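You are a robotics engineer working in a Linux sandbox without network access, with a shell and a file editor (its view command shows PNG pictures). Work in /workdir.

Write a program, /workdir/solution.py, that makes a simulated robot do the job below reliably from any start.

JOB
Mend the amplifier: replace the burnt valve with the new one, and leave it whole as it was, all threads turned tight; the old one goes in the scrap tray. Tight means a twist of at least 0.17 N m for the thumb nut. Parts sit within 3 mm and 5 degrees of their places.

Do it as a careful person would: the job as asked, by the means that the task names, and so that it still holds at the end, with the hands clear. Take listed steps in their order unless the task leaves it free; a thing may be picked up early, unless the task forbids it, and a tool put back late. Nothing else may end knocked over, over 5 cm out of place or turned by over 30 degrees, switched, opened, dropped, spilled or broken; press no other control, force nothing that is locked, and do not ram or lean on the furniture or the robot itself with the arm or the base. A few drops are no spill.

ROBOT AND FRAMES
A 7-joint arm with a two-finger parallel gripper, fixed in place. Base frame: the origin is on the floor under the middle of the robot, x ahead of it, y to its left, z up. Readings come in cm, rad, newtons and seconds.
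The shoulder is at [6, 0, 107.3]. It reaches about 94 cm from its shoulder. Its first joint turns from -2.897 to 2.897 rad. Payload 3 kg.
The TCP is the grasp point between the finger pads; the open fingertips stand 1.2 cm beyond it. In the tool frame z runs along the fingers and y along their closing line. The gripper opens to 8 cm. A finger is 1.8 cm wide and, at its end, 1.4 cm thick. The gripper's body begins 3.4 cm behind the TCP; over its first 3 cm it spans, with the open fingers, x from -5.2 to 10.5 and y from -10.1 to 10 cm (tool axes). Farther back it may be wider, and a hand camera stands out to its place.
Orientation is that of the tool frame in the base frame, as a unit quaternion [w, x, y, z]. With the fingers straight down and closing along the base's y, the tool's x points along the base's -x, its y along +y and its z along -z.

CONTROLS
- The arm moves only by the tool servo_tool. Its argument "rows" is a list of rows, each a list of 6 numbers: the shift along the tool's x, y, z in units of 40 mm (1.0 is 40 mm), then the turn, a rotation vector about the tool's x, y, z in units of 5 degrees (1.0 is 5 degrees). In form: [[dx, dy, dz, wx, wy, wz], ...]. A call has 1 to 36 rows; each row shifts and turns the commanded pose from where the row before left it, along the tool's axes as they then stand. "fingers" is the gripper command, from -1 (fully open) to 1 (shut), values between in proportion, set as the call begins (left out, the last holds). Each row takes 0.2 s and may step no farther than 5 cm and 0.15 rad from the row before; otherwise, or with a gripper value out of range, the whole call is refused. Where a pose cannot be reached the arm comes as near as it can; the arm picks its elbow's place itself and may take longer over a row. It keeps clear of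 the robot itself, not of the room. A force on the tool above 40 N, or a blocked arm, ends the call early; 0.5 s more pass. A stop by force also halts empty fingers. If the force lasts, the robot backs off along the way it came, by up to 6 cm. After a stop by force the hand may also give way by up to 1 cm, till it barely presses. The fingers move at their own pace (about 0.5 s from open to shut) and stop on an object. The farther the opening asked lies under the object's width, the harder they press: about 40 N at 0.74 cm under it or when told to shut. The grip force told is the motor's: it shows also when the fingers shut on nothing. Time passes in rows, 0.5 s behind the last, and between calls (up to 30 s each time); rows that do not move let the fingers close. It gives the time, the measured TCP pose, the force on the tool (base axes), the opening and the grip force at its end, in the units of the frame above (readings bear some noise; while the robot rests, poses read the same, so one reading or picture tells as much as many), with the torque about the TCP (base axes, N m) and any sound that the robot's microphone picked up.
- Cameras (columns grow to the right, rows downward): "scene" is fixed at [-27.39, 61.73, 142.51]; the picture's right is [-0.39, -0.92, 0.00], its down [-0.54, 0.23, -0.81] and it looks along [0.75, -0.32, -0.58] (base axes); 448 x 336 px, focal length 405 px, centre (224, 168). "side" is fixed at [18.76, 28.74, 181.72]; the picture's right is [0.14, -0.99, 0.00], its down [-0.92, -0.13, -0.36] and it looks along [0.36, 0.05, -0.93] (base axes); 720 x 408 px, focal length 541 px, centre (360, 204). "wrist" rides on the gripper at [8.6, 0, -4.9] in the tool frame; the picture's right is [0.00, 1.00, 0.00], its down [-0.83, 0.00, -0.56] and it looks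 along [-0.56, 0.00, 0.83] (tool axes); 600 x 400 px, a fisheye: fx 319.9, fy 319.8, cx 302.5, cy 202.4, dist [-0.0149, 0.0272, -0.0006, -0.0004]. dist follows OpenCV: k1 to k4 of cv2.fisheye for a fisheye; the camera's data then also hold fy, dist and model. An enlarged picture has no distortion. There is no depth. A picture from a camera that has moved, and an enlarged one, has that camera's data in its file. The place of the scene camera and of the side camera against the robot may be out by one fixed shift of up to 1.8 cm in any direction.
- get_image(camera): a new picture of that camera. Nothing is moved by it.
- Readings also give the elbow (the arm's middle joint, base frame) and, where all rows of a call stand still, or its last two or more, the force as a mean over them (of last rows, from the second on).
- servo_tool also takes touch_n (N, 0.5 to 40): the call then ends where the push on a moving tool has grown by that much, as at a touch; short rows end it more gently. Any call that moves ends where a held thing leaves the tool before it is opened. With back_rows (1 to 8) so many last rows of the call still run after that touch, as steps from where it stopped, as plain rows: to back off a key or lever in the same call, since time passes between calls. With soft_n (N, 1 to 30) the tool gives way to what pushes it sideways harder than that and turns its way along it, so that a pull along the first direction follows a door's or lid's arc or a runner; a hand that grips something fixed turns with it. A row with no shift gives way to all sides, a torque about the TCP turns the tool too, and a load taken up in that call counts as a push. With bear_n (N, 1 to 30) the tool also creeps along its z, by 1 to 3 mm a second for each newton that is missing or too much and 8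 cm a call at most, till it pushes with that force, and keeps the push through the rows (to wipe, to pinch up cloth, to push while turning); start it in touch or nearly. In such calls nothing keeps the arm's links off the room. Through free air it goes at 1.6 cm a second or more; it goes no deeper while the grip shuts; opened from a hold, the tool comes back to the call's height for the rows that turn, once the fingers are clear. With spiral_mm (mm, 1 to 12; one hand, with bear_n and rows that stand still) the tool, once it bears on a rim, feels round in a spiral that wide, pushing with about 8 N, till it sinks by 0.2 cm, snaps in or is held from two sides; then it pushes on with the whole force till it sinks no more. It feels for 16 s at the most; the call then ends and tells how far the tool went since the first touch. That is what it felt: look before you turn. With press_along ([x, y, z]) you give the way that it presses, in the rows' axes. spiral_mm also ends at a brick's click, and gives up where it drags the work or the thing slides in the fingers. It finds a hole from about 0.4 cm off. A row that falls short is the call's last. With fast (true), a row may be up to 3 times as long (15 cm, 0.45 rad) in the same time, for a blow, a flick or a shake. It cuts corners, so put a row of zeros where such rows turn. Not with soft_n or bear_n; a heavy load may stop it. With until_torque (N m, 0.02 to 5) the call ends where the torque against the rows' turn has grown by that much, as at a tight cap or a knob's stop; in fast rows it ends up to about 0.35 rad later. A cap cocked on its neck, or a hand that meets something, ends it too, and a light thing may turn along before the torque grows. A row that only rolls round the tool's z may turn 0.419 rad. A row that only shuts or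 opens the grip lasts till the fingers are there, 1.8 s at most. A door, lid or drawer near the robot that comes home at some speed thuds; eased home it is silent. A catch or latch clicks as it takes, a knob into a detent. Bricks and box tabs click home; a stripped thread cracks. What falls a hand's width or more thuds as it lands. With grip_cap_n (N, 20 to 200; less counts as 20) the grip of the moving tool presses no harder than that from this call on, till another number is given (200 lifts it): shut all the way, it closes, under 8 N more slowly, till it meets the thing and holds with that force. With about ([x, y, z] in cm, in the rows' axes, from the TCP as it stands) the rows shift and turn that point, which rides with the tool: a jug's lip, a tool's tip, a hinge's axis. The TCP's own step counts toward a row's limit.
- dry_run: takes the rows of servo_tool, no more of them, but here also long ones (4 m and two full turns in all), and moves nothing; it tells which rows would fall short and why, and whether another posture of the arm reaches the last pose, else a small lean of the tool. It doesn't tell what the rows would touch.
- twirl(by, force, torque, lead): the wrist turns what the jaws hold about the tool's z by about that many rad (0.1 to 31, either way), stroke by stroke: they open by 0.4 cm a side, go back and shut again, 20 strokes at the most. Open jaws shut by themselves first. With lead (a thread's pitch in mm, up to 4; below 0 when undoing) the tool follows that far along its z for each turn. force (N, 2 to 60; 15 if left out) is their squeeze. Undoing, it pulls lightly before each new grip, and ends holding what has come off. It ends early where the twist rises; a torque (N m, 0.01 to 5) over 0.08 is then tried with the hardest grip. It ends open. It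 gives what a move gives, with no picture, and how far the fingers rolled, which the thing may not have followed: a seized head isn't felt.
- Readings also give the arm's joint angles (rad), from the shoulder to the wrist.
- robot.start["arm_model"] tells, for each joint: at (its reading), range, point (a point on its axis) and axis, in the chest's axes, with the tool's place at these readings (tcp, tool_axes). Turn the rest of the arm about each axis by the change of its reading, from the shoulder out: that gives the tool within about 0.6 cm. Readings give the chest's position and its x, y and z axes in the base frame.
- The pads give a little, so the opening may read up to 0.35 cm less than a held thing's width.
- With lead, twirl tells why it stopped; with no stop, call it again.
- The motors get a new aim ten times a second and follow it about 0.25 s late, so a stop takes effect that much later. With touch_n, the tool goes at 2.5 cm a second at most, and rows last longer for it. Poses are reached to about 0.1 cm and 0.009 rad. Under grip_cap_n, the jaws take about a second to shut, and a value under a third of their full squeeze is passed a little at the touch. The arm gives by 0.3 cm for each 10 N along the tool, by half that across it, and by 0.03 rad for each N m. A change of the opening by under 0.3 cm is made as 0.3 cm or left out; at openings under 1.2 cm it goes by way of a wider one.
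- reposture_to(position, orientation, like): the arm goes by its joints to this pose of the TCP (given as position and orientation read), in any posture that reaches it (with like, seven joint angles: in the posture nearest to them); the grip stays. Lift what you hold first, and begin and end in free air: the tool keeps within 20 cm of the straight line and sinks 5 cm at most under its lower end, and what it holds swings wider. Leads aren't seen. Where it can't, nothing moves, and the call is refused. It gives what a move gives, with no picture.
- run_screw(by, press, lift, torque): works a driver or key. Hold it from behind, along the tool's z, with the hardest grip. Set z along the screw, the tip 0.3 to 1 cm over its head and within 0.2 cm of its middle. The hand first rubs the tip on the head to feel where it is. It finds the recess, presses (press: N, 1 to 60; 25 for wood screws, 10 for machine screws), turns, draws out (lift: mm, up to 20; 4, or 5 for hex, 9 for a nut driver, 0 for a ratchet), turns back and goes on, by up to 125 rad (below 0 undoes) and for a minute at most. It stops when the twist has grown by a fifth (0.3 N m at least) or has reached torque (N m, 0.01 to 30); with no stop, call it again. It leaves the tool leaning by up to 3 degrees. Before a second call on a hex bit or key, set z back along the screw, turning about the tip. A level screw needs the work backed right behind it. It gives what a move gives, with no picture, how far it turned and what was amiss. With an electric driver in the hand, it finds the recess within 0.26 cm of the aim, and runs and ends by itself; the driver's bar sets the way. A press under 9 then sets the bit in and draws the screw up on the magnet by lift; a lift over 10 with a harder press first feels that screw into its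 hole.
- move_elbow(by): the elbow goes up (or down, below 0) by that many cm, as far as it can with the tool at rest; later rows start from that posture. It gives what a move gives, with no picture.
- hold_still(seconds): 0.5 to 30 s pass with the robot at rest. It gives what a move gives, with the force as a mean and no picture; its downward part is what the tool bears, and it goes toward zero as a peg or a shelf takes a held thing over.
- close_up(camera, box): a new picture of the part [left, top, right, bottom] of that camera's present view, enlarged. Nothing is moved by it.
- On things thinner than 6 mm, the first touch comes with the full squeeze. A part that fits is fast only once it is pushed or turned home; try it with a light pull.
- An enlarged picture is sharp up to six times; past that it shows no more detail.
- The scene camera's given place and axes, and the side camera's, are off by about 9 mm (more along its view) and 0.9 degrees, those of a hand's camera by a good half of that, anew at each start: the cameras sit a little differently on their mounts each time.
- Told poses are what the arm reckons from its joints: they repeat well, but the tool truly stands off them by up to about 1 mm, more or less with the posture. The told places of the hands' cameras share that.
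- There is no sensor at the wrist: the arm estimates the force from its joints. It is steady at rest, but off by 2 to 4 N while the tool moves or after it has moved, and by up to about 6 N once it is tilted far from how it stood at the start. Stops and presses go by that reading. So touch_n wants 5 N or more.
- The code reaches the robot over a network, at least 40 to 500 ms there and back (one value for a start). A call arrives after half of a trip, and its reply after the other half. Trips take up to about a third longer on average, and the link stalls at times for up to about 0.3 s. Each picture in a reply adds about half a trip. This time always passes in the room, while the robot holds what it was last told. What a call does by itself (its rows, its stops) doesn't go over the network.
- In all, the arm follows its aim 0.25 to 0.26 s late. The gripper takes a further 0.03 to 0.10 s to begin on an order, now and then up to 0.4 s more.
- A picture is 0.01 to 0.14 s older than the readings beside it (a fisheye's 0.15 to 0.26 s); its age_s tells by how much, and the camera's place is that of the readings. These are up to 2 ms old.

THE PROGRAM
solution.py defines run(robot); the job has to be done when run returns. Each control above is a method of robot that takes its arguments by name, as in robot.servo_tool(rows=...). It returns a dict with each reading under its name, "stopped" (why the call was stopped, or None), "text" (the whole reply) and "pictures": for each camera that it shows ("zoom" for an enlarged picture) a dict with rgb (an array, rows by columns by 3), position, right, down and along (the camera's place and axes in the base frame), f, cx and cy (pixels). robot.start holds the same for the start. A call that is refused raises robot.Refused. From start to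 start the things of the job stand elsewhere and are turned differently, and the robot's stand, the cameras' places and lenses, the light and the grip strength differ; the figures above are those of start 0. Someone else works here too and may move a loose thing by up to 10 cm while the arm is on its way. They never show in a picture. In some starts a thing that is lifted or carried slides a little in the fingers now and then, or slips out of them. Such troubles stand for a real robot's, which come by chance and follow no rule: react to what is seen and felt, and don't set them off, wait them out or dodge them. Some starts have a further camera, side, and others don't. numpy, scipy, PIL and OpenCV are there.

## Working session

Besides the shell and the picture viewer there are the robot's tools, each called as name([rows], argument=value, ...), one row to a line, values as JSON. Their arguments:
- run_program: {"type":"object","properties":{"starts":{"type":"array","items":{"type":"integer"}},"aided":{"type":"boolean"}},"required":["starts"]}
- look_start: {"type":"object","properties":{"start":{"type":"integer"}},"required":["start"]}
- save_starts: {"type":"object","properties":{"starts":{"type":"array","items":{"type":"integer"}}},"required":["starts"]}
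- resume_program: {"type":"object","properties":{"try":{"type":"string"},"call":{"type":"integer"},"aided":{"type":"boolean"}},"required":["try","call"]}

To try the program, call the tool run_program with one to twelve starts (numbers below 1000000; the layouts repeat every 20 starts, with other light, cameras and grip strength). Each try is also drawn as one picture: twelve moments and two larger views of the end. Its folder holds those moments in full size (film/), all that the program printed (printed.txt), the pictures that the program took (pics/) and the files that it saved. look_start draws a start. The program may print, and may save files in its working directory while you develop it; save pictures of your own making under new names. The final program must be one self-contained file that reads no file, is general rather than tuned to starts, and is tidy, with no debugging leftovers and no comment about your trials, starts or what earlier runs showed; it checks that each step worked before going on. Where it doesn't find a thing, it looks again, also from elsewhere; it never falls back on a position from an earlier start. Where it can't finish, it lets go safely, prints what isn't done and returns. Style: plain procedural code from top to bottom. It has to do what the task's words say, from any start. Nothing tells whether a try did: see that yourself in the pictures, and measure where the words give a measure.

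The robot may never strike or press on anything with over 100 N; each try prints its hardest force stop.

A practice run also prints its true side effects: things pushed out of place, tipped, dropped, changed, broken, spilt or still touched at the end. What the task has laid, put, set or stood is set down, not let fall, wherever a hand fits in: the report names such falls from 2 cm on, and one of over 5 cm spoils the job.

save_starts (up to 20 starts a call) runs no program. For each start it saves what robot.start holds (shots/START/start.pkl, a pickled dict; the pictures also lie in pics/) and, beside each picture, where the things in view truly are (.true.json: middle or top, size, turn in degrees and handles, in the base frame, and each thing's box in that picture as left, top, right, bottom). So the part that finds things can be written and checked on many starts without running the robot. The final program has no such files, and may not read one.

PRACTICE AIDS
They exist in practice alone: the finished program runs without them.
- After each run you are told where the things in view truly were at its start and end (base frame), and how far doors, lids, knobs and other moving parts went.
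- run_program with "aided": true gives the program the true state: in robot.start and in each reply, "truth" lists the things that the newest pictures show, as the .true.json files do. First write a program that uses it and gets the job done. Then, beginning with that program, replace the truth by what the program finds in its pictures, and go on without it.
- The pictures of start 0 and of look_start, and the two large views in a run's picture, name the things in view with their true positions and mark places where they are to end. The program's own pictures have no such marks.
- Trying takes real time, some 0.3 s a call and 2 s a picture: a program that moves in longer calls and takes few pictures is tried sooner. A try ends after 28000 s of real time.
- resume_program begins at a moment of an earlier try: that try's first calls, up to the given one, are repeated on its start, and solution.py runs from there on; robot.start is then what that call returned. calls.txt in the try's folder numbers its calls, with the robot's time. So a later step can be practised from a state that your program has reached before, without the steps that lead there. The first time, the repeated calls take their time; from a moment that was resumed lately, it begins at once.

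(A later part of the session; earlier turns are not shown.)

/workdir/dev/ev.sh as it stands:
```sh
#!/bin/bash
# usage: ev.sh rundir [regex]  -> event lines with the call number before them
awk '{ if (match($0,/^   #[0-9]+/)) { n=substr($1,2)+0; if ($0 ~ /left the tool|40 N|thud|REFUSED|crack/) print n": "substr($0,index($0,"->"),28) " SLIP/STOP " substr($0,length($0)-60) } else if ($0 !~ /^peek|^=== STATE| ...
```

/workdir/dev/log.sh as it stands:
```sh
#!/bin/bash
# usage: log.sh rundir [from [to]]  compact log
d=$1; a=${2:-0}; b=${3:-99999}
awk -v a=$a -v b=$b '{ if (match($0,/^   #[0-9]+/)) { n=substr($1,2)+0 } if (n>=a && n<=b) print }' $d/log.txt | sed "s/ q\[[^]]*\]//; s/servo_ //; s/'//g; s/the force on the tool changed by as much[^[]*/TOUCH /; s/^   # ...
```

run_program(starts=[65,66,71,72,74,75,77,79,80,82,93,98], aided=true)

```text
start 65: the program ran to its end; ended at 1565 s after 688 calls; force stops 0; side effects: burnt valve was dropped, not set down; picture: runs/040_start65/film.png
truly, at the start (base frame, cm): retainer bar middle [36.3, -49.7, 88.4], turned -135.0 degrees; valve middle [38.8, -47.2, 83.2], turned -135.0 degrees; valve middle [58.4, -35.4, 75.5], turned -165.0 degrees; thumb nut middle [42.8, -43.2, 89.5], turned -135.0 degrees; thumb nut middle [29.8, -56.2, 89.5], turned -135.0 degrees; burnt valve middle [33.7, -52.3, 83.2], turned -135.0 degrees; scrap tray top [17.2, -67.4, 74.4], turned -135.0 degrees; valve holder middle [51.1, -29.2, 75.1], turned -135.0 degrees; valve amplifier middle [38.6, -52.0, 82.1], turned -135.0 degrees
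truly, at the end (base frame, cm): retainer bar middle [36.2, -49.6, 88.4], turned -135.0 degrees; valve middle [38.8, -47.1, 83.2], turned -135.0 degrees; valve middle [33.7, -52.2, 83.2], turned 179.0 degrees; thumb nut middle [42.8, -43.2, 89.6], turned 94.0 degrees; thumb nut middle [29.7, -56.1, 89.6], turned 167.0 degrees; burnt valve middle [12.8, -67.0, 75.9], turned 19.0 degrees; scrap tray top [17.2, -67.4, 74.4], turned -135.0 degrees; valve amplifier middle [38.6, -52.0, 82.1], turned -135.0 degrees; scrap tray middle [17.2, -67.4, 75.5], turned -135.0 degrees; amplifier leaflet middle [48.3, -74.6, 87.3], turned -134.0 degrees; valve holder middle [51.1, -29.2, 75.1], turned -135.0 degrees
sabotage new valve
Setback: the new valve slipped out of the fingers
sabotage old valve
Setback: the old valve slipped out of the fingers
sabotage bar
Setback: the bar slipped out of the fingers
sabotage right nut
Setback: the right nut slipped out of the fingers
The amplifier is mended.

start 66: the program ran to its end; ended at 1473 s after 609 calls; force stops 0; side effects: none; picture: runs/040_start66/film.png
truly, at the start (base frame, cm): retainer bar middle [49.7, 29.2, 88.4], turned -45.0 degrees; valve middle [47.2, 31.7, 83.2], turned -45.0 degrees; valve middle [27.2, 32.0, 75.5], turned -171.0 degrees; thumb nut middle [43.2, 35.7, 89.5], turned -45.0 degrees; thumb nut middle [56.2, 22.7, 89.5], turned -45.0 degrees; burnt valve middle [52.3, 26.7, 83.2], turned -45.0 degrees; scrap tray top [67.4, 10.1, 74.4], turned -45.0 degrees
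truly, at the end (base frame, cm): retainer bar middle [49.7, 29.2, 88.4], turned -45.0 degrees; valve middle [47.1, 31.7, 83.2], turned -45.0 degrees; valve middle [52.2, 26.6, 83.2], turned 134.0 degrees; thumb nut middle [43.2, 35.7, 89.6], turned 127.0 degrees; thumb nut middle [56.2, 22.7, 89.6], turned -133.0 degrees; burnt valve middle [66.6, 9.8, 75.9], turned -63.0 degrees; scrap tray top [67.4, 10.1, 74.4], turned -45.0 degrees; valve amplifier middle [52.0, 31.5, 82.1], turned -45.0 degrees; scrap tray middle [67.4, 10.1, 75.5], turned -45.0 degrees; amplifier leaflet middle [75.9, 44.4, 87.3], turned -52.0 degrees; valve holder middle [29.2, 44.1, 75.1], turned -45.0 degrees
sabotage new valve
Setback: the new valve slipped out of the fingers
sabotage new valve
Setback: the new valve slipped out of the fingers
sabotage right nut
Setback: the right nut slipped out of the fingers
sabotage right nut
Setback: the right nut slipped out of the fingers
The amplifier is mended.

start 71: the program ran to its end; ended at 3215 s after 1588 calls; force stops 0; side effects: none; picture: runs/040_start71/film.png
truly, at the start (base frame, cm): retainer bar middle [56.8, 22.1, 88.4], turned -45.0 degrees; valve middle [54.2, 24.7, 83.2], turned -45.0 degrees; valve middle [38.0, 48.0, 75.5], turned -58.0 degrees; thumb nut middle [50.3, 28.6, 89.5], turned -45.0 degrees; thumb nut middle [63.3, 15.6, 89.5], turned -45.0 degrees; burnt valve middle [59.3, 19.6, 83.2], turned -45.0 degrees; scrap tray top [74.5, 3.0, 74.4], turned -45.0 degrees; valve holder middle [42.6, 45.0, 75.1], turned -71.0 degrees
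truly, at the end (base frame, cm): retainer bar middle [56.7, 22.1, 88.4], turned -45.0 degrees; valve middle [54.2, 24.7, 83.2], turned -45.0 degrees; valve middle [59.3, 19.6, 83.2], turned -136.0 degrees; thumb nut middle [50.2, 28.6, 89.6], turned -35.0 degrees; thumb nut middle [63.2, 15.6, 89.6], turned 68.0 degrees; burnt valve middle [74.4, 3.0, 75.9], turned -44.0 degrees; scrap tray top [74.5, 3.0, 74.4], turned -45.0 degrees; valve amplifier middle [59.1, 24.4, 82.1], turned -45.0 degrees; scrap tray middle [74.5, 3.0, 75.5], turned -45.0 degrees; amplifier leaflet middle [76.8, 40.0, 87.3], turned -48.0 degrees; valve holder middle [42.7, 44.9, 75.1], turned -71.0 degrees
sabotage old valve
Setback: the old valve slipped out of the fingers
sabotage bar
Setback: the bar slipped out of the fingers
Setback: the bar is not between the fingers
sabotage bar
Setback: the bar slipped out of the fingers
sabotage left nut
Setback: the left nut slipped out of the fingers
Setback: the left nut cannot be brought to a free place
Setback: the left nut cannot be brought to a free place
Setback: the left nut cannot be brought to a free place
Setback: the left nut is no longer where it was
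The amplifier is mended.

start 72: the program ran to its end; ended at 2260 s after 1030 calls; force stops 0; side effects: none; picture: runs/040_start72/film.png
truly, at the start (base frame, cm): retainer bar middle [63.9, 43.3, 88.4], turned -45.0 degrees; valve middle [61.3, 45.9, 83.2], turned -45.0 degrees; valve middle [40.8, 62.2, 75.5], turned 21.0 degrees; thumb nut middle [57.3, 49.9, 89.5], turned -45.0 degrees; thumb nut middle [70.4, 36.8, 89.5], turned -45.0 degrees; burnt valve middle [66.4, 40.8, 83.2], turned -45.0 degrees; scrap tray top [81.5, 24.3, 74.4], turned -45.0 degrees; knurled bushing middle [17.1, 69.2, 74.4], turned -45.0 degrees
truly, at the end (base frame, cm): retainer bar middle [63.9, 43.3, 88.4], turned -45.0 degrees; valve middle [61.3, 45.9, 83.2], turned -45.0 degrees; valve middle [66.4, 40.8, 83.2], turned -136.0 degrees; thumb nut middle [37.1, 67.2, 74.6], turned -19.0 degrees; thumb nut middle [31.4, 61.8, 74.6], turned 53.0 degrees; burnt valve middle [81.5, 24.5, 75.9], turned 115.0 degrees; scrap tray top [81.5, 24.3, 74.4], turned -45.0 degrees; valve holder middle [46.5, 56.7, 75.1], turned -60.0 degrees; knurled bushing middle [20.8, 72.8, 74.4], turned -45.0 degrees; knurled bushing middle [17.1, 69.2, 74.4], turned -45.0 degrees; knurled bushing middle [17.1, 76.5, 74.4], turned -45.0 degrees; knurled bushing middle [13.4, 72.8, 74.4], turned -45.0 degrees; valve amplifier middle [66.2, 45.7, 82.1], turned -45.0 degrees; bone nut middle [10.1, 79.4, 75.1], turned 45.0 degrees; washer rest middle [3.0, 86.5, 74.7], turned -45.0 degrees
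sabotage left nut
Setback: the left nut slipped out of the fingers
Setback: the left nut is no longer where it was
Setback: the left nut is no longer where it was
Setback: the left nut is not between the fingers
Setback: the left nut is no longer where it was
Setback: the left nut slipped out of the fingers
sabotage left nut
Setback: the left nut slipped out of the fingers
Setback: the left nut slipped out of the fingers
Not done: put the left nut back; put the right nut back; tighten the left nut; tighten the right nut; see that the burnt valve is still in the tray; look the amplifier over; undo test

start 74: the program ran to its end; ended at 2030 s after 886 calls; force stops 0; side effects: none; picture: runs/040_start74/film.png
truly, at the start (base frame, cm): retainer bar middle [67.4, 25.7, 88.4], turned -45.0 degrees; valve middle [64.8, 28.2, 83.2], turned -45.0 degrees; valve middle [44.8, 34.1, 75.5], turned 118.0 degrees; thumb nut middle [60.9, 32.2, 89.5], turned -45.0 degrees; thumb nut middle [73.9, 19.1, 89.5], turned -45.0 degrees; burnt valve middle [69.9, 23.1, 83.2], turned -45.0 degrees; scrap tray top [85.1, 6.6, 74.4], turned -45.0 degrees
truly, at the end (base frame, cm): retainer bar middle [67.3, 25.7, 88.4], turned -45.0 degrees; valve middle [64.8, 28.2, 83.2], turned -45.0 degrees; valve middle [69.9, 23.1, 83.2], turned -1.0 degrees; thumb nut middle [60.9, 32.2, 89.6], turned 143.0 degrees; thumb nut middle [73.9, 19.1, 89.5], turned 39.0 degrees; burnt valve middle [84.7, 6.8, 75.9], turned 147.0 degrees; scrap tray top [85.1, 6.6, 74.4], turned -45.0 degrees; valve amplifier middle [69.7, 28.0, 82.1], turned -45.0 degrees; scrap tray middle [85.1, 6.6, 75.5], turned -45.0 degrees; amplifier leaflet middle [82.5, 48.9, 87.3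], turned -44.0 degrees; valve holder middle [44.4, 25.6, 75.1], turned -41.0 degrees
sabotage right nut
Setback: the right nut slipped out of the fingers
sabotage bar
Setback: the bar slipped out of the fingers
Setback: the left nut is no longer where it was
sabotage left nut
Setback: the left nut slipped out of the fingers
Setback: the left nut is no longer where it was
sabotage right nut
Setback: the right nut slipped out of the fingers
The amplifier is mended.

start 75: the program ran to its end; ended at 1678 s after 662 calls; force stops 0; side effects: none; picture: runs/040_start75/film.png
truly, at the start (base frame, cm): retainer bar middle [70.9, 36.3, 88.4], turned -45.0 degrees; valve middle [68.4, 38.8, 83.2], turned -45.0 degrees; valve middle [43.0, 57.0, 75.5], turned 29.0 degrees; thumb nut middle [64.4, 42.8, 89.5], turned -45.0 degrees; thumb nut middle [77.4, 29.8, 89.5], turned -45.0 degrees; burnt valve middle [73.5, 33.7, 83.2], turned -45.0 degrees; scrap tray top [88.6, 17.2, 74.4], turned -45.0 degrees
truly, at the end (base frame, cm): retainer bar middle [70.9, 36.3, 88.4], turned -45.0 degrees; valve middle [68.3, 38.8, 83.2], turned -45.0 degrees; valve middle [73.4, 33.7, 83.2], turned 134.0 degrees; thumb nut middle [64.4, 42.8, 89.6], turned 119.0 degrees; thumb nut middle [77.4, 29.7, 89.6], turned -75.0 degrees; burnt valve middle [87.5, 16.1, 75.9], turned 126.0 degrees; scrap tray top [88.6, 17.2, 74.4], turned -45.0 degrees; valve amplifier middle [73.2, 38.6, 82.1], turned -45.0 degrees; scrap tray middle [88.6, 17.2, 75.5], turned -45.0 degrees; amplifier leaflet middle [86.8, 61.5, 87.3], turned -38.0 degrees; valve holder middle [50.4, 51.1, 75.1], turned -45.0 degrees
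sabotage right nut
Setback: the right nut slipped out of the fingers
sabotage old valve
Setback: the old valve slipped out of the fingers
sabotage old valve
Setback: the old valve slipped out of the fingers
sabotage new valve
Setback: the new valve slipped out of the fingers
The amplifier is mended.

start 77: the program ran to its end; ended at 1806 s after 715 calls; force stops 0; side effects: none; picture: runs/040_start77/film.png
truly, at the start (base frame, cm): retainer bar middle [60.3, 39.8, 88.4], turned -45.0 degrees; valve middle [57.8, 42.3, 83.2], turned -45.0 degrees; valve middle [37.9, 47.2, 75.5], turned -120.0 degrees; thumb nut middle [53.8, 46.3, 89.5], turned -45.0 degrees; thumb nut middle [66.8, 33.3, 89.5], turned -45.0 degrees; burnt valve middle [62.9, 37.3, 83.2], turned -45.0 degrees; scrap tray top [78.0, 20.7, 74.4], turned -45.0 degrees
truly, at the end (base frame, cm): retainer bar middle [60.2, 39.8, 88.4], turned -45.0 degrees; valve middle [57.7, 42.3, 83.2], turned -45.0 degrees; valve middle [62.8, 37.2, 83.2], turned 44.0 degrees; thumb nut middle [53.8, 46.3, 89.6], turned 128.0 degrees; thumb nut middle [66.7, 33.2, 89.6], turned 172.0 degrees; burnt valve middle [77.4, 20.5, 75.9], turned 151.0 degrees; scrap tray top [78.0, 20.7, 74.4], turned -45.0 degrees; valve amplifier middle [62.6, 42.1, 82.1], turned -45.0 degrees; scrap tray middle [78.0, 20.7, 75.5], turned -45.0 degrees; amplifier leaflet middle [74.9, 70.2, 87.3], turned -44.0 degrees; valve holder middle [39.8, 54.6, 75.1], turned -46.0 degrees
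sabotage right nut
Setback: the right nut slipped out of the fingers
sabotage new valve
Setback: the new valve slipped out of the fingers
sabotage new valve
Setback: the new valve slipped out of the fingers
sabotage bar
Setback: the bar slipped out of the fingers
The amplifier is mended.

start 79: the program ran to its end; ended at 1761 s after 679 calls; force stops 0; side effects: none; picture: runs/040_start79/film.png
truly, at the start (base frame, cm): retainer bar middle [25.7, -67.4, 88.4], turned -135.0 degrees; valve middle [28.2, -64.8, 83.2], turned -135.0 degrees; valve middle [41.7, -55.2, 75.5], turned 123.0 degrees; thumb nut middle [32.2, -60.9, 89.5], turned -135.0 degrees; thumb nut middle [19.2, -73.9, 89.5], turned -135.0 degrees; burnt valve middle [23.1, -69.9, 83.2], turned -135.0 degrees; scrap tray top [6.6, -85.1, 74.4], turned -135.0 degrees
truly, at the end (base frame, cm): retainer bar middle [25.7, -67.3, 88.4], turned -135.0 degrees; valve middle [28.2, -64.7, 83.2], turned -135.0 degrees; valve middle [23.0, -69.8, 83.2], turned 134.0 degrees; thumb nut middle [32.1, -60.8, 89.6], turned 45.0 degrees; thumb nut middle [19.0, -73.7, 89.6], turned 34.0 degrees; burnt valve middle [6.5, -84.9, 75.9], turned 16.0 degrees; scrap tray top [6.6, -85.1, 74.4], turned -135.0 degrees; valve amplifier middle [27.9, -69.6, 82.1], turned -135.0 degrees; scrap tray middle [6.6, -85.1, 75.5], turned -135.0 degrees; amplifier leaflet middle [47.2, -90.8, 87.3], turned -151.0 degrees; valve holder middle [40.5, -46.9, 75.1], turned -135.0 degrees
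sabotage right nut
Setback: the right nut slipped out of the fingers
sabotage right nut
Setback: the right nut slipped out of the fingers
sabotage bar
Setback: the bar slipped out of the fingers
Setback: the bar slipped out of the fingers
Setback: the bar is no longer where it was
sabotage old valve
Setback: the old valve slipped out of the fingers
The amplifier is mended.

start 80: the program ran to its end; ended at 1766 s after 771 calls; force stops 0; side effects: none; picture: runs/040_start80/film.png
truly, at the start (base frame, cm): retainer bar middle [53.3, 39.8, 88.4], turned -45.0 degrees; valve middle [50.7, 42.3, 83.2], turned -45.0 degrees; valve middle [25.7, 62.0, 75.5], turned 104.0 degrees; thumb nut middle [46.7, 46.3, 89.5], turned -45.0 degrees; thumb nut middle [59.8, 33.3, 89.5], turned -45.0 degrees; burnt valve middle [55.8, 37.3, 83.2], turned -45.0 degrees; scrap tray top [70.9, 20.7, 74.4], turned -45.0 degrees
truly, at the end (base frame, cm): retainer bar middle [53.2, 39.7, 88.4], turned -45.0 degrees; valve middle [50.6, 42.3, 83.2], turned -45.0 degrees; valve middle [55.7, 37.2, 83.2], turned 44.0 degrees; thumb nut middle [46.7, 46.2, 89.6], turned -17.0 degrees; thumb nut middle [59.7, 33.2, 89.6], turned 175.0 degrees; burnt valve middle [70.3, 19.9, 75.9], turned -46.0 degrees; scrap tray top [71.0, 20.6, 74.4], turned -44.0 degrees; valve amplifier middle [55.5, 42.1, 82.1], turned -45.0 degrees; scrap tray middle [71.0, 20.6, 75.5], turned -44.0 degrees; amplifier leaflet middle [78.9, 60.9, 87.3], turned -36.0 degrees; valve holder middle [32.7, 54.6, 75.1], turned -45.0 degrees
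sabotage new valve
Setback: the new valve slipped out of the fingers
sabotage left nut
Setback: the left nut slipped out of the fingers
sabotage left nut
Setback: the left nut slipped out of the fingers
sabotage bar
Setback: the bar slipped out of the fingers
Setback: the left nut slipped out of the fingers
The amplifier is mended.

start 82: the program ran to its end; ended at 1545 s after 640 calls; force stops 0; side effects: none; picture: runs/040_start82/film.png
truly, at the start (base frame, cm): retainer bar middle [63.9, 22.1, 88.4], turned -45.0 degrees; valve middle [61.3, 24.7, 83.2], turned -45.0 degrees; valve middle [53.3, 15.8, 75.5], turned -43.0 degrees; thumb nut middle [57.3, 28.6, 89.5], turned -45.0 degrees; thumb nut middle [70.4, 15.6, 89.5], turned -45.0 degrees; burnt valve middle [66.4, 19.6, 83.2], turned -45.0 degrees; scrap tray top [81.5, 3.0, 74.4], turned -45.0 degrees; valve holder middle [43.3, 37.0, 75.1], turned -45.0 degrees; valve amplifier middle [66.2, 24.5, 82.1], turned -45.0 degrees
truly, at the end (base frame, cm): retainer bar middle [63.8, 22.2, 88.4], turned -45.0 degrees; valve middle [61.2, 24.7, 83.2], turned -45.0 degrees; valve middle [66.3, 19.6, 83.2], turned -46.0 degrees; thumb nut middle [57.3, 28.6, 89.5], turned 82.0 degrees; thumb nut middle [70.3, 15.6, 89.6], turned 97.0 degrees; burnt valve middle [81.1, 3.7, 75.9], turned 149.0 degrees; scrap tray top [81.5, 3.0, 74.4], turned -45.0 degrees; valve amplifier middle [66.1, 24.4, 82.1], turned -45.0 degrees; scrap tray middle [81.5, 3.0, 75.5], turned -45.0 degrees; amplifier leaflet middle [79.4, 48.6, 87.3], turned -63.0 degrees; valve holder middle [40.8, 37.2, 75.1], turned -45.0 degrees
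sabotage new valve
Setback: the arm fell short of a pose
sabotage bar
Setback: the bar slipped out of the fingers
sabotage bar
Setback: the bar slipped out of the fingers
Setback: the left nut is no longer where it was
The amplifier is mended.

start 93: the program ran to its end; ended at 1805 s after 781 calls; force stops 1, the hardest at 40 N; side effects: none; picture: runs/040_start93/film.png
truly, at the start (base frame, cm): retainer bar middle [53.2, 39.8, 88.4], turned -45.0 degrees; valve middle [50.7, 42.4, 83.2], turned -45.0 degrees; valve middle [45.5, 58.2, 75.5], turned -33.0 degrees; thumb nut middle [46.7, 46.3, 89.5], turned -45.0 degrees; thumb nut middle [59.8, 33.3, 89.5], turned -45.0 degrees; burnt valve middle [55.8, 37.3, 83.2], turned -45.0 degrees; scrap tray top [70.9, 20.7, 74.4], turned -45.0 degrees
truly, at the end (base frame, cm): retainer bar middle [53.2, 39.7, 88.4], turned -45.0 degrees; valve middle [50.7, 42.3, 83.2], turned -45.0 degrees; valve middle [55.8, 37.2, 83.2], turned 89.0 degrees; thumb nut middle [46.7, 46.3, 89.6], turned -17.0 degrees; thumb nut middle [59.7, 33.3, 89.5], turned 176.0 degrees; burnt valve middle [69.1, 20.6, 75.9], turned -45.0 degrees; scrap tray top [70.9, 20.7, 74.4], turned -45.0 degrees; valve amplifier middle [55.5, 42.1, 82.1], turned -45.0 degrees; scrap tray middle [70.9, 20.7, 75.5], turned -45.0 degrees; amplifier leaflet middle [65.3, 63.8, 87.3], turned -43.0 degrees; valve holder middle [32.7, 54.8, 75.1], turned -46.0 degrees
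Setback: the new valve slipped out of the fingers
sabotage left nut
Setback: the left nut slipped out of the fingers
sabotage left nut
Setback: the left nut slipped out of the fingers
Setback: the left nut slipped out of the fingers
The amplifier is mended.

start 98: the program ran to its end; ended at 1689 s after 715 calls; force stops 0; side effects: none; picture: runs/040_start98/film.png
truly, at the start (base frame, cm): retainer bar middle [60.8, -14.5, 88.4], turned -90.0 degrees; valve middle [60.8, -10.9, 83.2], turned -90.0 degrees; valve middle [58.6, 4.0, 75.5], turned 89.0 degrees; thumb nut middle [60.8, -5.3, 89.5], turned -90.0 degrees; thumb nut middle [60.8, -23.7, 89.5], turned -90.0 degrees; burnt valve middle [60.8, -18.1, 83.2], turned -90.0 degrees; scrap tray top [59.8, -40.5, 74.4], turned -90.0 degrees; knurled bushing middle [46.0, 36.8, 74.4], turned -90.0 degrees; knurled bushing middle [51.2, 36.8, 74.4], turned -90.0 degrees; knurled bushing middle [46.0, 42.0, 74.4], turned -90.0 degrees; valve holder middle [56.8, 10.5, 75.1], turned -90.0 degrees; knurled bushing middle [51.2, 42.0, 74.4], turned -90.0 degrees; bone nut middle [48.3, 49.0, 75.1], turned 0.0 degrees
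truly, at the end (base frame, cm): retainer bar middle [60.7, -14.5, 88.4], turned -90.0 degrees; valve middle [60.7, -10.9, 83.2], turned -90.0 degrees; valve middle [60.7, -18.1, 83.2], turned 90.0 degrees; thumb nut middle [60.8, -5.3, 89.5], turned -162.0 degrees; thumb nut middle [60.7, -23.7, 89.5], turned -31.0 degrees; burnt valve middle [60.8, -40.4, 75.9], turned 103.0 degrees; scrap tray top [59.8, -40.5, 74.4], turned -90.0 degrees; valve amplifier middle [64.0, -14.5, 82.1], turned -90.0 degrees; scrap tray middle [59.8, -40.5, 75.5], turned -90.0 degrees; amplifier leaflet middle [88.7, -19.0, 87.3], turned -98.0 degrees; valve holder middle [56.8, 10.5, 75.1], turned -90.0 degrees
sabotage new valve
Setback: the new valve slipped out of the fingers
sabotage new valve
Setback: the new valve slipped out of the fingers
sabotage left nut
Setback: the left nut slipped out of the fingers
Setback: the left nut is no longer where it was
sabotage left nut
Setback: the left nut slipped out of the fingers
The amplifier is mended.
```

```bash
cd /workdir && for d in runs/040_start*; do grep -h '^undo' $d/log.txt | cut -c6-150; done; echo; W=120 dev/ev.sh runs/040_start65 | sed -n '/scrap_old/,/plug_new/p' | head -20
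```

```text
-1 sd 0.06 -38/3 -25/7 -25/11 -15/15 -23/19 -13/24 -10/27 -7/32 4/36 -3/40 7/43 3/48 0/52 -10/55
1 sd 0.07 -32/4 -31/8 -23/12 -3/16 -7/20 -9/24 -12/28 -16/32 -8/36 -3/41 6/44 11/49 -1/52 -15/57
-1 sd 0.07 -35/3 -21/7 -19/12 -12/15 -16/19 -13/24 -18/28 -7/32 -3/36 -3/40 6/44 5/48 1/52 -3/56
1 sd 0.06 -20/3 -17/7 -11/11 -14/15 1/19 1/23 8/27 22/31 20/35 33/39 24/44 15/48 1/51 1/55
-1 sd 0.08 -47/0 -47/4 -53/8 -28/12 -23/16 -35/20 -18/24 -9/28 -20/32 -16/36 -11/40 -15/44 -1/48 -22/52
1 sd 0.05 -33/4 -28/8 -26/12 -12/16 -31/20 -22/24 -9/28 -1/32 -11/36 -4/40 -10/44 0/48 -24/52 -14/56
-1 sd 0.03 -34/4 -18/8 -15/12 -3/16 -10/20 -9/24 -8/28 -6/32 -6/36 -7/40 7/44 6/49 4/53 7/57
1 sd 0.09 -30/0 -16/0 -4/0 -7/0 -15/0 -33/1 -16/3 -17/7 -10/12 -8/16 -5/19 -11/24 -6/27 -5/32
-1 sd 0.04 -39/1 -35/5 -38/9 -15/13 -14/17 -13/21 -18/25 -18/29 -5/33 -11/37 -8/41 3/45 -3/49 0/53
1 sd 0.04 -32/3 -38/7 -15/11 -1/16 -8/20 -17/24 -11/28 -7/32 0/36 -10/40 1/44 -7/48 1/52 8/56
-1 sd 0.04 -17/0 -31/0 -37/3 -16/7 -14/11 -12/16 -8/20 -16/24 -13/27 -10/31 -4/36 -7/40 -4/44 7/48
1 sd 0.06 -18/1 -44/1 -29/5 -37/9 -20/13 -22/17 -11/21 -14/25 -11/29 -8/33 0/37 -9/42 -1/46 -5/50
-1 sd 0.06 -35/4 -29/8 -34/12 -27/16 -23/20 -8/24 -22/28 -6/33 -15/37 -11/41 -4/45 -14/49 -15/53 -11/57
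1 sd 0.04 -18/0 -11/2 -8/6 -16/9 -5/14 -14/18 -22/22 -14/26 -18/30 -12/34 8/38 6/42 1/46 -11/50
-1 sd 0.04 -24/2 -24/6 -24/10 -20/14 -17/18 -13/22 -3/26 7/30 -5/34 1/38 4/43 -6/46 -8/51 -6/55
1 sd 0.03 -40/1 -45/4 -27/9 -22/13 -20/17 -22/21 -25/25 -14/29 -10/33 -3/37 -4/41 -3/45 -10/49 -14/53
-1 sd 0.06 2/0 -18/0 -43/0 -29/3 -32/7 -21/11 -25/15 -4/19 -7/23 -3/27 -16/31 -8/35 0/39 -3/43
1 sd 0.08 -28/0 -40/1 -43/5 -33/8 -28/12 -14/16 -10/21 -10/25 -7/29 -4/33 7/37 8/41 18/45 16/49
-1 sd 0.08 -28/3 -18/7 -23/11 -14/15 -3/19 -13/24 -9/28 1/32 -9/36 1/40 8/44 -1/48 2/52 18/56
1 sd 0.07 -6/0 -17/0 4/0 -32/0 -13/3 -16/7 -21/11 -1/15 -12/19 -5/23 -15/27 -4/32 1/35 -9/39
-1 sd 0.09 -14/0 -22/0 -20/0 -44/0 -36/3 -20/7 -32/11 -26/15 -22/19 -30/23 -22/27 9/31 14/35 14/40
1 sd 0.09 -8/0 -16/0 -34/1 -44/5 -38/9 -44/13 -22/17 -19/22 -18/26 -22/30 10/34 6/38 -4/42 2/46

230: === step scrap_old_valve ()
237: sight tray [25.95 -0.92 1.5 ] [270.3 -0. ] 0.81 0.68 T[26. -0.8 1.5] 0 t0
245: !!! SABOTAGE old valve [16.2 -6. 18.8]
247: !!! mishap the old valve slipped out of the fingers
249: === step scrap_old_valve ()
255: sight tray [25.89 -0.94 1.5 ] [270.2 -0. ] 0.77 0.65 T[26. -0.8 1.5] 0 t0
258: search old valve [29. -4.5 1.6] [256. -0.] 0.98 T[28.8 -4.2 1.9] 154 t92
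264: sight old valve [28.91 -4.26 1.97] [253.9 -0. ] 0.99 0.92 T[28.8 -4.2 1.9] 154 t92
264: === step plug_new_valve ()
569: === step scrap_old_valve ()
576: sight tray [25.96 -0.94 1.5 ] [270. -0.] 0.79 0.66 T[26. -0.8 1.5] 0 t0
582: sight old valve [28.88 -4.26 1.97] [253.4 -1.3] 0.99 0.92 T[28.8 -4.2 1.9] 154 t92
582: === step check_whole ()
585: whole bar 0.69
585: whole left nut 0.25
588: whole right nut 0.9
588: === step undo_test ()
636: undo -1 sd 0.06 -38/3 -25/7 -25/11 -15/15 -23/19 -13/24 -10/27 -7/32 4/36 -3/40 7/43 3/48 0/52 -10/55
686: undo 1 sd 0.07 -32/4 -31/8 -23/12 -3/16 -7/20 -9/24 -12/28 -16/32 -8/36 -3/41 6/44 11/49 -1/52 -15/57
688: cpu 50
```

```bash
cd /workdir && W=125 dev/ev.sh runs/040_start71 | sed -n '/SABOTAGE left nut/,$p' | grep -v "still there\|twist" | awk 'NR<26 || NR>120' | head -75
```

```text
395: !!! SABOTAGE left nut [-19.2 -8.7 6.7]
397: !!! mishap the left nut slipped out of the fingers
399: === step put_nut_on (-1,)
402: search left nut [-32.9 -9.1 6.7] [-14. -0.] 0.81 T[-22. -10.4 0.6] 106 t180
409: sight left nut [-35.85 -9.35 1.63] [93.1 -0. ] 0.71 0.62 T[-22. -10.4 0.6] 106 t180
417: sight left nut [-35.92 -9.5 1.63] [50.7 -0. ] 0.62 0.52 T[-22. -10.4 0.6] 106 t180
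417: nudge left nut [1.6 2.5 0. ] [1.6 2.5 0. ] [ 0. 0. -1.] False False
434: sight left nut [-36.18 -9.37 1.63] [20.1 -0. ] 0.62 0.49 T[-22. -10.4 0.6] 106 t180
434: nudge left nut [ 3. -0.3 0. ] [ 3. -0.3 0. ] [ 0. 0. -1.] False False
449: sight left nut [-36.24 -9.08 1.44] [51.2 -4.2] 0.66 0.57 T[-22. -10.4 0.6] 106 t180
449: nudge left nut [1.4 2.7 0. ] [1.4 2.7 0. ] [ 0. 0. -1.] False False
464: sight left nut [-36.1 -9.43 1.63] [18.9 -0. ] 0.61 0.49 T[-22. -10.4 0.6] 106 t180
464: nudge left nut [2.8 1.2 0. ] [2.8 1.2 0. ] [ 0. 0. -1.] False False
479: sight left nut [-36.48 -9.15 1.63] [64.3 -0. ] 0.61 0.53 T[-22. -10.4 0.6] 106 t180
479: nudge left nut [0.2 3. 0. ] [0.2 3. 0. ] [ 0. 0. -1.] False False
494: sight left nut [-36.11 -9.48 1.63] [122. -0.] 0.61 0.53 T[-22. -10.4 0.6] 106 t180
494: nudge left nut [-1.5 2.6 0. ] [-1.5 2.6 0. ] [ 0. 0. -1.] False False
511: sight left nut [-35.81 -9.49 1.63] [151.3 -0. ] 0.61 0.52 T[-22. -10.4 0.6] 106 t180
511: nudge left nut [-2.6 1.5 0. ] [-2.6 1.5 0. ] [ 0. 0. -1.] False False
529: sight left nut [-35.51 -9.48 1.4 ] [-65.6 -0.9] 0.67 0.56 T[-22. -10.4 0.6] 106 t180
529: nudge left nut [ 1.4 -2.6 0. ] [ 1.4 -2.6 0. ] [ 0. 0. -1.] False False
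544: sight left nut [-35.79 -9.6 1.63] [156.4 -0. ] 0.57 0.5 T[-22. -10.4 0.6] 106 t180
544: nudge left nut [-1.6 2.5 0. ] [-1.6 2.5 0. ] [ 0. 0. -1.] False False
559: sight left nut [-35.85 -9.45 1.63] [151.5 -0. ] 0.62 0.52 T[-22. -10.4 0.6] 106 t180
559: nudge left nut [-2. 2.2 0. ] [-2. 2.2 0. ] [ 0. 0. -1.] False False
1249: === step put_nut_on (-1,)
1252: search left nut [-55.9 -14.7 1.2] [-28. -0.] 0.78 T[-22. -10.4 0.6] 106 t180
1259: sight left nut [-51.25 -14.71 1.23] [-41.2 -0. ] 0.62 0.5 T[-22. -10.4 0.6] 106 t180
1266: sight left nut [-56.32 -14.66 1.23] [159.7 -0. ] 0.64 0.51 T[-22. -10.4 0.6] 106 t180
1273: sight left nut [-51.27 -14.74 1.23] [-41.2 -0. ] 0.63 0.52 T[-22. -10.4 0.6] 106 t180
1277: search left nut [-21.2 -10.4 1.2] [-22. -0.] 0.89 T[-22. -10.4 0.6] 106 t180
1284: sight left nut [-21.97 -10.4 0.65] [ 45.1 -90. ] 0.75 0.66 T[-22. -10.4 0.6] 106 t180
1292: park left nut [-31.2 -2.5 1.7] 27 -90
1306: sight left nut [-31.91 -2.55 1.23] [-25. -0.] 0.85 0.83 T[-31.9 -2.6 1.3] 62 t90
1313: park left nut [-25.6 -10.2 1.7] 27 0
1326: sight left nut [-25.61 -9.94 0.65] [45.1 90. ] 0.78 0.68 T[-25.7 -10. 0.6] -22 t0
1346: === step put_nut_on (1,)
1353: sight right nut [-35.96 -9.07 0.65] [45.1 90. ] 0.86 0.75 T[-35.9 -9.1 0.6] 165 t0
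1373: === step tighten (-1,)
1433: === step tighten (1,)
1470: === step scrap_old_valve ()
1476: sight tray [26.03 -1. 1.5 ] [89.7 -0. ] 0.77 0.67 T[26.1 -1. 1.5] 0 t0
1482: sight old valve [25.9 -1.01 1.92] [-89.7 -2.2] 0.96 0.94 T[26. -1. 1.9] 1 t92
1482: === step check_whole ()
1485: whole bar 0.63
1485: whole left nut 0.9
1485: whole right nut 0.26
1488: === step undo_test ()
1536: undo -1 sd 0.08 -47/0 -47/4 -53/8 -28/12 -23/16 -35/20 -18/24 -9/28 -20/32 -16/36 -11/40 -15/44 -1/48 -22/52
1586: undo 1 sd 0.05 -33/4 -28/8 -26/12 -12/16 -31/20 -22/24 -9/28 -1/32 -11/36 -4/40 -10/44 0/48 -24/52 -14/56
1588: cpu 259
```

```bash
cd /workdir && W=125 dev/ev.sh runs/040_start72 | sed -n '/step put_nut_on/,$p' | head -90
```

```text
280: === step put_nut_on (-1,)
286: sight left nut [-37.85 0.14 0.65] [ 44.9 -90. ] 0.75 0.69 T[-38. 0.1 0.6] 125 t0
290: still there left nut 1.0 0.88
293: park left nut [-34.9 0.5 1.7] 27 -90
306: sight left nut [-34.3 0.69 1.23] [69. -0.] 0.74 0.62 T[-34.1 0.5 1.3] 121 t90
310: still there left nut 1.0 0.84
313: park left nut [-33.6 1.2 1.7] 27 0
326: sight left nut [-33.67 1.19 0.65] [44.9 90. ] 0.9 0.77 T[-33.7 1.2 0.6] 121 t0
330: still there left nut 1.0 0.87
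337: !!! SABOTAGE left nut [-23. -3.1 10. ]
339: !!! mishap the left nut slipped out of the fingers
341: === step put_nut_on (-1,)
344: search left nut [-35.4 -9.4 1.6] [24. -0.] 0.86 T[-23. -3.1 2.8] 127 t0
350: sight left nut [-35.43 -9.82 1.63] [224.2 -0. ] 0.58 0.49 T[-23. -3.1 2.8] 127 t0
350: nudge left nut [-0.7 -2.9 0. ] [-0.7 -2.9 0. ] [ 0. 0. -1.] False False
353: still there left nut 1.0 0.45
365: sight left nut [-35.67 -8.91 1.63] [100.9 -0. ] 0.51 0.45 T[-23. -3.1 2.8] 127 t0
365: nudge left nut [-0.4 2. 0. ] [-0.4 2. 0. ] [ 0. 0. -1.] False False
368: still there left nut 1.0 0.23
381: sight left nut [-35.88 -9.2 1.63] [-46.2 -0. ] 0.57 0.47 T[-23. -3.1 2.8] 127 t0
381: nudge left nut [ 3. -0.2 0. ] [ 3. -0.2 0. ] [ 0. 0. -1.] False False
384: still there left nut 1.0 0.32
396: sight left nut [-35.46 -9.88 1.63] [220.9 -0. ] 0.57 0.49 T[-23. -3.1 2.8] 127 t0
396: nudge left nut [-1.1 -2.8 0. ] [-1.1 -2.8 0. ] [ 0. 0. -1.] False False
399: still there left nut 1.0 0.46
411: sight left nut [-35.63 -8.91 1.63] [99.5 -0. ] 0.52 0.45 T[-23. -3.1 2.8] 127 t0
411: nudge left nut [-0.5 1.9 0. ] [-0.5 1.9 0. ] [ 0. 0. -1.] False False
414: still there left nut 1.0 0.29
426: sight left nut [-35.87 -9.19 1.63] [-48.3 -0. ] 0.55 0.48 T[-23. -3.1 2.8] 127 t0
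426: nudge left nut [ 2.7 -1.3 0. ] [ 2.7 -1.3 0. ] [ 0. 0. -1.] False False
429: still there left nut 1.0 0.25
441: sight left nut [-35.6 -10.03 1.63] [191.5 -0. ] 0.6 0.5 T[-23. -3.1 2.8] 127 t0
441: nudge left nut [-2.6 -1.4 0. ] [-2.6 -1.4 0. ] [ 0. 0. -1.] False False
444: still there left nut 1.0 0.47
456: sight left nut [-35.6 -9.66 1.46] [-90.2 12.4] 0.64 0.53 T[-23. -3.1 2.8] 127 t0
456: nudge left nut [ 1.5 -2.6 0. ] [ 1.5 -2.6 0. ] [ 0. 0. -1.] False False
459: still there left nut 1.0 0.53
471: sight left nut [-36.55 -9.08 1.63] [160.7 -0. ] 0.51 0.47 T[-23. -3.1 2.8] 127 t0
471: nudge left nut [-1.9 -0.6 0. ] [-1.9 -0.6 0. ] [ 0. 0. -1.] False False
474: still there left nut 1.0 -0.07
474: !!! mishap the left nut is no longer where it was
476: === step put_nut_on (-1,)
479: search left nut [-36. -9.8 2.9] [ 45. -90.] 0.74 T[-23. -3.1 2.8] 127 t0
485: sight left nut [-35.56 -9.62 1.63] [-114.4 -0. ] 0.6 0.5 T[-23. -3.1 2.8] 127 t0
485: nudge left nut [-0.3 -3. 0. ] [-0.3 -3. 0. ] [ 0. 0. -1.] False False
488: still there left nut 1.0 0.24
500: sight left nut [-36.12 -10.23 1.63] [23.8 -0. ] 0.61 0.52 T[-23. -3.1 2.8] 127 t0
500: nudge left nut [ 3. -0.5 0. ] [ 3. -0.5 0. ] [ 0. 0. -1.] False False
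504: still there left nut 1.0 0.31
516: sight left nut [-35.61 -10.02 1.63] [192.2 -0. ] 0.59 0.5 T[-23. -3.1 2.8] 127 t0
516: nudge left nut [-2.9 -0.7 0. ] [-2.9 -0.7 0. ] [ 0. 0. -1.] False False
519: still there left nut 1.0 0.45
531: sight left nut [-35.1 -9.38 1.63] [-0.9 -0. ] 0.57 0.48 T[-23. -3.1 2.8] 127 t0
531: nudge left nut [2.9 0.6 0. ] [2.9 0.6 0. ] [ 0. 0. -1.] False False
534: still there left nut 1.0 0.26
546: sight left nut [-35.95 -9.63 1.46] [94.1 30.9] 0.6 0.51 T[-23. -3.1 2.8] 127 t0
546: nudge left nut [-0.1 3. 0. ] [-0.1 3. 0. ] [ 0. 0. -1.] False False
549: still there left nut 1.0 0.5
561: sight left nut [-35.9 -9.29 1.63] [-48.6 -0. ] 0.53 0.45 T[-23. -3.1 2.8] 127 t0
561: nudge left nut [ 2.1 -2.2 0. ] [ 2.1 -2.2 0. ] [ 0. 0. -1.] False False
564: still there left nut 1.0 0.55
576: sight left nut [-36.11 -8.85 1.63] [128.6 -0. ] 0.49 0.44 T[-23. -3.1 2.8] 127 t0
579: search left nut [-36. -9.8 3.4] [96. -0.] 0.73 T[-23. -3.1 2.8] 127 t0
587: sight left nut [-36.13 -9.32 1.63] [-24.2 -0. ] 0.57 0.5 T[-23. -3.1 2.8] 127 t0
587: nudge left nut [3. 0.1 0. ] [3. 0.1 0. ] [ 0. 0. -1.] False False
590: still there left nut 1.0 0.21
590: !!! mishap the left nut is no longer where it was
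592: === step put_nut_on (-1,)
595: search left nut [-36.1 -9.6 6.7] [64. -0.] 0.7 T[-23. -3.1 2.8] 127 t0
601: sight left nut [-35.71 -9.85 1.63] [141.5 -0. ] 0.67 0.57 T[-23. -3.1 2.8] 127 t0
607: sight left nut [-35.93 -9.95 1.4 ] [-77.9 28.6] 0.61 0.51 T[-23. -3.1 2.8] 127 t0
607: nudge left nut [ 0.2 -3. 0. ] [ 0.2 -3. 0. ] [ 0. 0. -1.] False False
610: still there left nut 1.0 0.68
622: sight left nut [-36. -9.79 2.85] [ 44.9 -90. ] 0.5 0.31 T[-23. -3.1 2.8] 127 t0
626: still there left nut 1.0 0.31
628: !!! mishap the left nut is not between the fingers
630: === step put_nut_on (-1,)
637: sight left nut [-35.53 -9.62 1.63] [-113.5 -0. ] 0.59 0.49 T[-23. -3.1 2.8] 127 t0
637: nudge left nut [ 0.7 -2.9 0. ] [ 0.7 -2.9 0. ] [ 0. 0. -1.] False False
640: still there left nut 1.0 0.54
652: sight left nut [-35.52 -9.92 1.4 ] [ 3. -14.] 0.76 0.64 T[-23. -3.1 2.8] 127 t0
652: nudge left nut [3. 0.1 0. ] [3. 0.1 0. ] [ 0. 0. -1.] False False
655: still there left nut 1.0 0.57
667: sight left nut [-35.52 -9.86 1.4 ] [ 4.6 -13.1] 0.74 0.6 T[-23. -3.1 2.8] 127 t0
667: nudge left nut [3. 0.3 0. ] [3. 0.3 0. ] [ 0. 0. -1.] False False
670: still there left nut 1.0 0.58
682: sight left nut [-34.97 -9.9 1.63] [-36.8 -0. ] 0.55 0.47 T[-23. -3.1 2.8] 127 t0
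682: nudge left nut [ 2.6 -1.6 0. ] [ 2.6 -1.6 0. ] [ 0. 0. -1.] False False
685: still there left nut 1.0 0.5
697: sight left nut [-36.03 -10.31 1.63] [132.1 -0. ] 0.58 0.48 T[-23. -3.1 2.8] 127 t0
```

```bash
cd /workdir && W=125 dev/ev.sh runs/040_start82 | sed -n '/stand_new/,/feel_studs/p' | head -30; echo; W=125 dev/ev.sh runs/040_start93 | grep -B6 -A6 "40 N\|SLIP/STOP.*nudge" | head -40; grep "40 N\|40.0 N" runs/040_start93/log.txt | cut -c1-330
```

```text
48: === step stand_new_valve ()
54: sight holder [-24.91 -4.1 1.1 ] [179.9 -0. ] 0.82 0.81 T[-24.9 -4. 1.2] 0 t0
60: sight new valve [ -2.93 -12.02 1.57] [-98.1 -0. ] 0.81 0.72 T[ -2.9 -11.9 1.6] 2 t92
64: still there new valve 0.87 0.7
67: park new valve [-38. -5.7 1.8] 0 -90
78: sight new valve [-38.05 -6. 1.57] [-91.4 -0. ] 0.81 0.72 T[-38. -5.9 1.6] 9 t92
82: still there new valve 1.0 0.87
86: !!! SABOTAGE new valve [-25.7 -4.2 10.6]
88: !!! mishap the arm fell short of a pose
89: === step stand_new_valve ()
89: park new valve [-38. -2. 1.8] -39 -90
102: sight holder [-26.83 -5.78 1.1 ] [180.3 -0. ] 0.81 0.79 T[-26.8 -5.6 1.2] 0 t0
108: sight new valve [-37.88 -5.98 1.57] [-90.3 -0. ] 0.79 0.7 T[-37.9 -5.9 1.6] 10 t93
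112: still there new valve 1.0 0.87
118: grip check -8 0.59 0.53
120: still there holder 0.57 0.83
130: sight new valve [-26.8 -5.69 5.35] [45.1 90. ] 0.74 0.68 T[-26.8 -5.6 5.4] -23 t0
130: === step feel_studs ()

49: clutter 201 -24.0 front -21.0
49: === step stand_new_valve ()
55: sight holder [-24.93 -4.08 1.1 ] [89.7 -0. ] 0.81 0.79 T[-25. -4. 1.1] 0 t0
61: sight new valve [-18.52 7.47 1.57] [-84.1 -0. ] 0.76 0.71 T[-18.4 7.6 1.5] 12 t93
61: nudge new valve [ 1.1 -14. 0. ] [ 0.4 -5. 0. ] [ 0.3 0.17 -0.94] False False
64: still there new valve 0.7 0.79
69: -> [-18.02, 4.44, 4.61] F[1. SLIP/STOP gs are from after the stop); the [follow<nudge<take_anyhow]
78: sight new valve [-18.22 7.42 1.57] [-83. -0.] 0.74 0.69 T[-18.1 7.5 1.5] 11 t93
78: nudge new valve [ -0. -14. 0.] [-0.5 -5. 0. ] [ 0.35 0.35 -0.87] False False
81: still there new valve 0.72 0.64
96: sight new valve [-18.36 7.35 1.57] [-80.9 -0. ] 0.73 0.67 T[-18.3 7.4 1.5] 14 t93
96: nudge new valve [ -0. -14. 0.] [-0.7 -5. 0. ] [ 0.61 0.35 -0.71] False False
99: still there new valve 1.0 0.73
   #69 105s servo_ {'rows': 34, 'bear_n': 5, 'press_along': [0.3416642899673267, -0.001433024612598005, 0.9398209719949764]} -> [-18.02, 4.44, 4.61] F[1.4, 0.7, 1.7] Mz-0.05 w0.00 g0 q[1.31, 0.78, -0.31, 1.77, -0.23, 0.55, 1.55] stopped in row 11: the force on the tool passed its limit at 40 N (the readings are from after the st
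```

```bash
cd /workdir && W=170 dev/log.sh runs/040_start82 83 101 | grep -v "get_image\|hold_s"; echo; W=150 dev/ev.sh runs/040_start93 | sed -n '/nudge new/,/feel_studs/p' | grep -v "still there" | head -40; W=170 dev/log.sh runs/040_start93 62 72 | grep -v "get_image\|hold_s"
```

```text
#83 128s {rows: 16,touch_n: 6} -> [-38.13,-3.98,1.74] F[-0.6,0.9,1.4] Mz0.24 w5.13 g0 [follow<feel<reach_for]
#84 129s {rows: 1,fingers: 1.0} -> [-38.13,-3.99,1.73] F[-0.6,0.9,1.5] Mz0.24 w2.76 g39 [fingers<grip<grip]
#85 130s {rows: 2} -> [-38.0,-4.04,4.77] F[-1.0,1.2,0.3] Mz0.19 w2.76 g39 [follow<rise<pick_up]
#86 135s {rows: 16} -> [-25.67,-4.21,10.59] F[0.8,2.2,1.5] Mz0.00 w2.76 g39 [follow<travel<put_in_holder]
!!! SABOTAGE new valve [-25.7 -4.2 10.6]
#87 136s {rows: 1,fingers: 0.14} -> [-25.62,-4.19,10.57] F[0.6,1.9,1.5] Mz-0.03 w3.45 g0 [follow<travel<put_in_holder]
#88 137s {rows: 1,fingers: 1.0} -> [-25.64,-4.19,10.57] F[0.3,1.9,1.6] Mz-0.03 w2.64 g39 [follow<travel<put_in_holder]
!!! mishap the arm fell short of a pose
#89 138s {rows: 3} -> [-25.62,-4.21,13.6] F[-0.1,0.8,-0.1] Mz-0.16 w2.64 g39 [follow<get_clear]
=== step stand_new_valve ()
park new valve [-38. -2. 1.8] -39 -90
#90 140s move_e {by: 30} -> [-25.61,-4.21,13.6] F[0.9,0.5,-0.1] Mz-0.05 w2.64 g39 [raise_elbow<travel<park]
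#91 144s {rows: 17} -> [-37.98,-1.99,6.8] F[0.8,-0.2,1.6] Mz0.06 w2.64 g39 [follow<travel<park]
#92 147s {rows: 11,touch_n: 6} -> [-37.97,-1.93,2.95] F[-0.5,1.6,2.8] Mz0.24 w2.64 g38 [follow<feel<set_down]
#93 150s {rows: 15,touch_n: 6} -> [-37.93,-1.84,1.56] F[0.6,-0.7,4.3] Mz0.06 w2.61 g39 stopped in row 13: TOUCH [follow<feel<set_down]
#94 152s {rows: 6,touch_n: 6} -> [-37.95,-1.87,1.56] F[1.1,-0.3,4.4] Mz0.03 w2.61 g39 stopped in row 4: TOUCH [follow<feel<set_down]
#95 153s {rows: 1,fingers: -0.04} -> [-37.95,-1.87,1.56] F[1.1,-0.4,3.9] Mz0.04 w4.11 g0 [fingers<release<set_down]
#96 154s {rows: 3} -> [-37.94,-1.87,5.54] F[0.0,-1.0,-0.5] Mz0.17 w4.11 g0 [follow<rise<set_down]
#97 156s {rows: 8} -> [-24.98,2.34,17.19] F[0.2,-0.9,0.1] Mz0.04 w4.11 g0 [follow<travel<look_from]
#100 160s {rows: 6} -> [-25.05,-10.34,14.94] F[0.1,1.8,0.7] Mz0.05 w4.11 g0 [follow<travel<look_from]

61: nudge new valve [ 1.1 -14. 0. ] [ 0.4 -5. 0. ] [ 0.3 0.17 -0.94] False False
69: -> [-18.02, 4.44, 4.61] F[1. SLIP/STOP gs are from after the stop); the [follow<nudge<take_anyhow]
78: sight new valve [-18.22 7.42 1.57] [-83. -0.] 0.74 0.69 T[-18.1 7.5 1.5] 11 t93
78: nudge new valve [ -0. -14. 0.] [-0.5 -5. 0. ] [ 0.35 0.35 -0.87] False False
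96: sight new valve [-18.36 7.35 1.57] [-80.9 -0. ] 0.73 0.67 T[-18.3 7.4 1.5] 14 t93
96: nudge new valve [ -0. -14. 0.] [-0.7 -5. 0. ] [ 0.61 0.35 -0.71] False False
112: sight new valve [-18.52 2.51 1.57] [-84.7 -0. ] 0.73 0.68 T[-18.4 2.6 1.5] 14 t92
118: sight new valve [-18.46 2.52 1.57] [-85.5 -0. ] 0.76 0.7 T[-18.4 2.6 1.5] 14 t92
118: nudge new valve [ 0.9 -9. 0. ] [ 0.5 -5. 0. ] [ 0. 0. -1.] False False
134: sight new valve [-18.22 -2.4 1.57] [-83.3 -0. ] 0.76 0.73 T[-18.1 -2.3 1.5] 14 t92
140: sight new valve [-18.14 -2.44 1.57] [-85. -0.] 0.82 0.74 T[-18.1 -2.3 1.5] 14 t92
140: nudge new valve [ 0.4 -4. 0. ] [ 0.4 -4. 0. ] [ 0. 0. -1.] False False
157: sight new valve [-17.7 -6.24 1.57] [-83.4 -0. ] 0.84 0.8 T[-17.6 -6.2 1.5] 14 t92
163: sight new valve [-17.63 -6.26 1.57] [-84.6 -0. ] 0.86 0.79 T[-17.6 -6.2 1.5] 14 t92
170: park new valve [-20. -13. 1.7] 15 -90
182: sight new valve [-21.93 -12.91 1.57] [-2. -0.] 0.84 0.77 T[-21.9 -13. 1.5] 98 t92
192: grip check -6 0.61 0.57
206: sight new valve [-25. -3.87 5.35] [45.1 90. ] 0.7 0.66 T[-25. -3.8 5.3] -26 t0
206: === step feel_studs ()
#62 93s {rows: 6} -> [-17.96,5.64,9.05] F[2.2,-1.3,2.0] Mz0.09 w8.00 g0 [follow<travel<nudge]
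still there new valve 0.7 0.79
#65 95s {rows: 1,fingers: 1.0} -> [-18.02,5.64,9.02] F[2.3,-1.3,2.7] Mz0.05 w0.00 g19 [fingers<nudge<take_anyhow]
#66 97s {rows: 4} -> [-17.98,5.6,5.51] F[1.0,0.5,1.0] Mz-0.05 w0.00 g19 [follow<nudge<take_anyhow]
#67 100s {rows: 19,touch_n: 6} -> [-18.05,5.62,4.67] F[0.0,0.9,2.0] Mz-0.02 w0.00 g19 stopped in row 16: TOUCH [follow<feel<nudge]
#68 102s {rows: 8,touch_n: 6} -> [-18.07,5.65,4.66] F[0.6,1.2,1.6] Mz-0.09 w0.00 g19 stopped in row 5: TOUCH [follow<feel<nudge]
#69 105s {rows: 34,bear_n: 5,press_along: [0.3416642899673267,-0.001433024612598005,0.9398209719949764]} -> [-18.02,4.44,4.61] F[1.4,0.7,1.7] Mz-0.05 w0.00 g0 stopped in 
#70 106s {rows: 6} -> [-18.03,4.41,5.15] F[0.4,2.0,1.1] Mz-0.16 w0.00 g0 [follow<nudge<take_anyhow]
#71 108s {rows: 2} -> [-18.05,4.4,8.16] F[2.5,0.9,-1.0] Mz-0.02 w0.00 g0 [follow<rise<nudge]
#72 109s {rows: 1,fingers: -1.0} -> [-18.05,4.4,8.15] F[2.4,1.0,-1.0] Mz-0.02 w8.00 g0 [fingers<nudge<take_anyhow]
```

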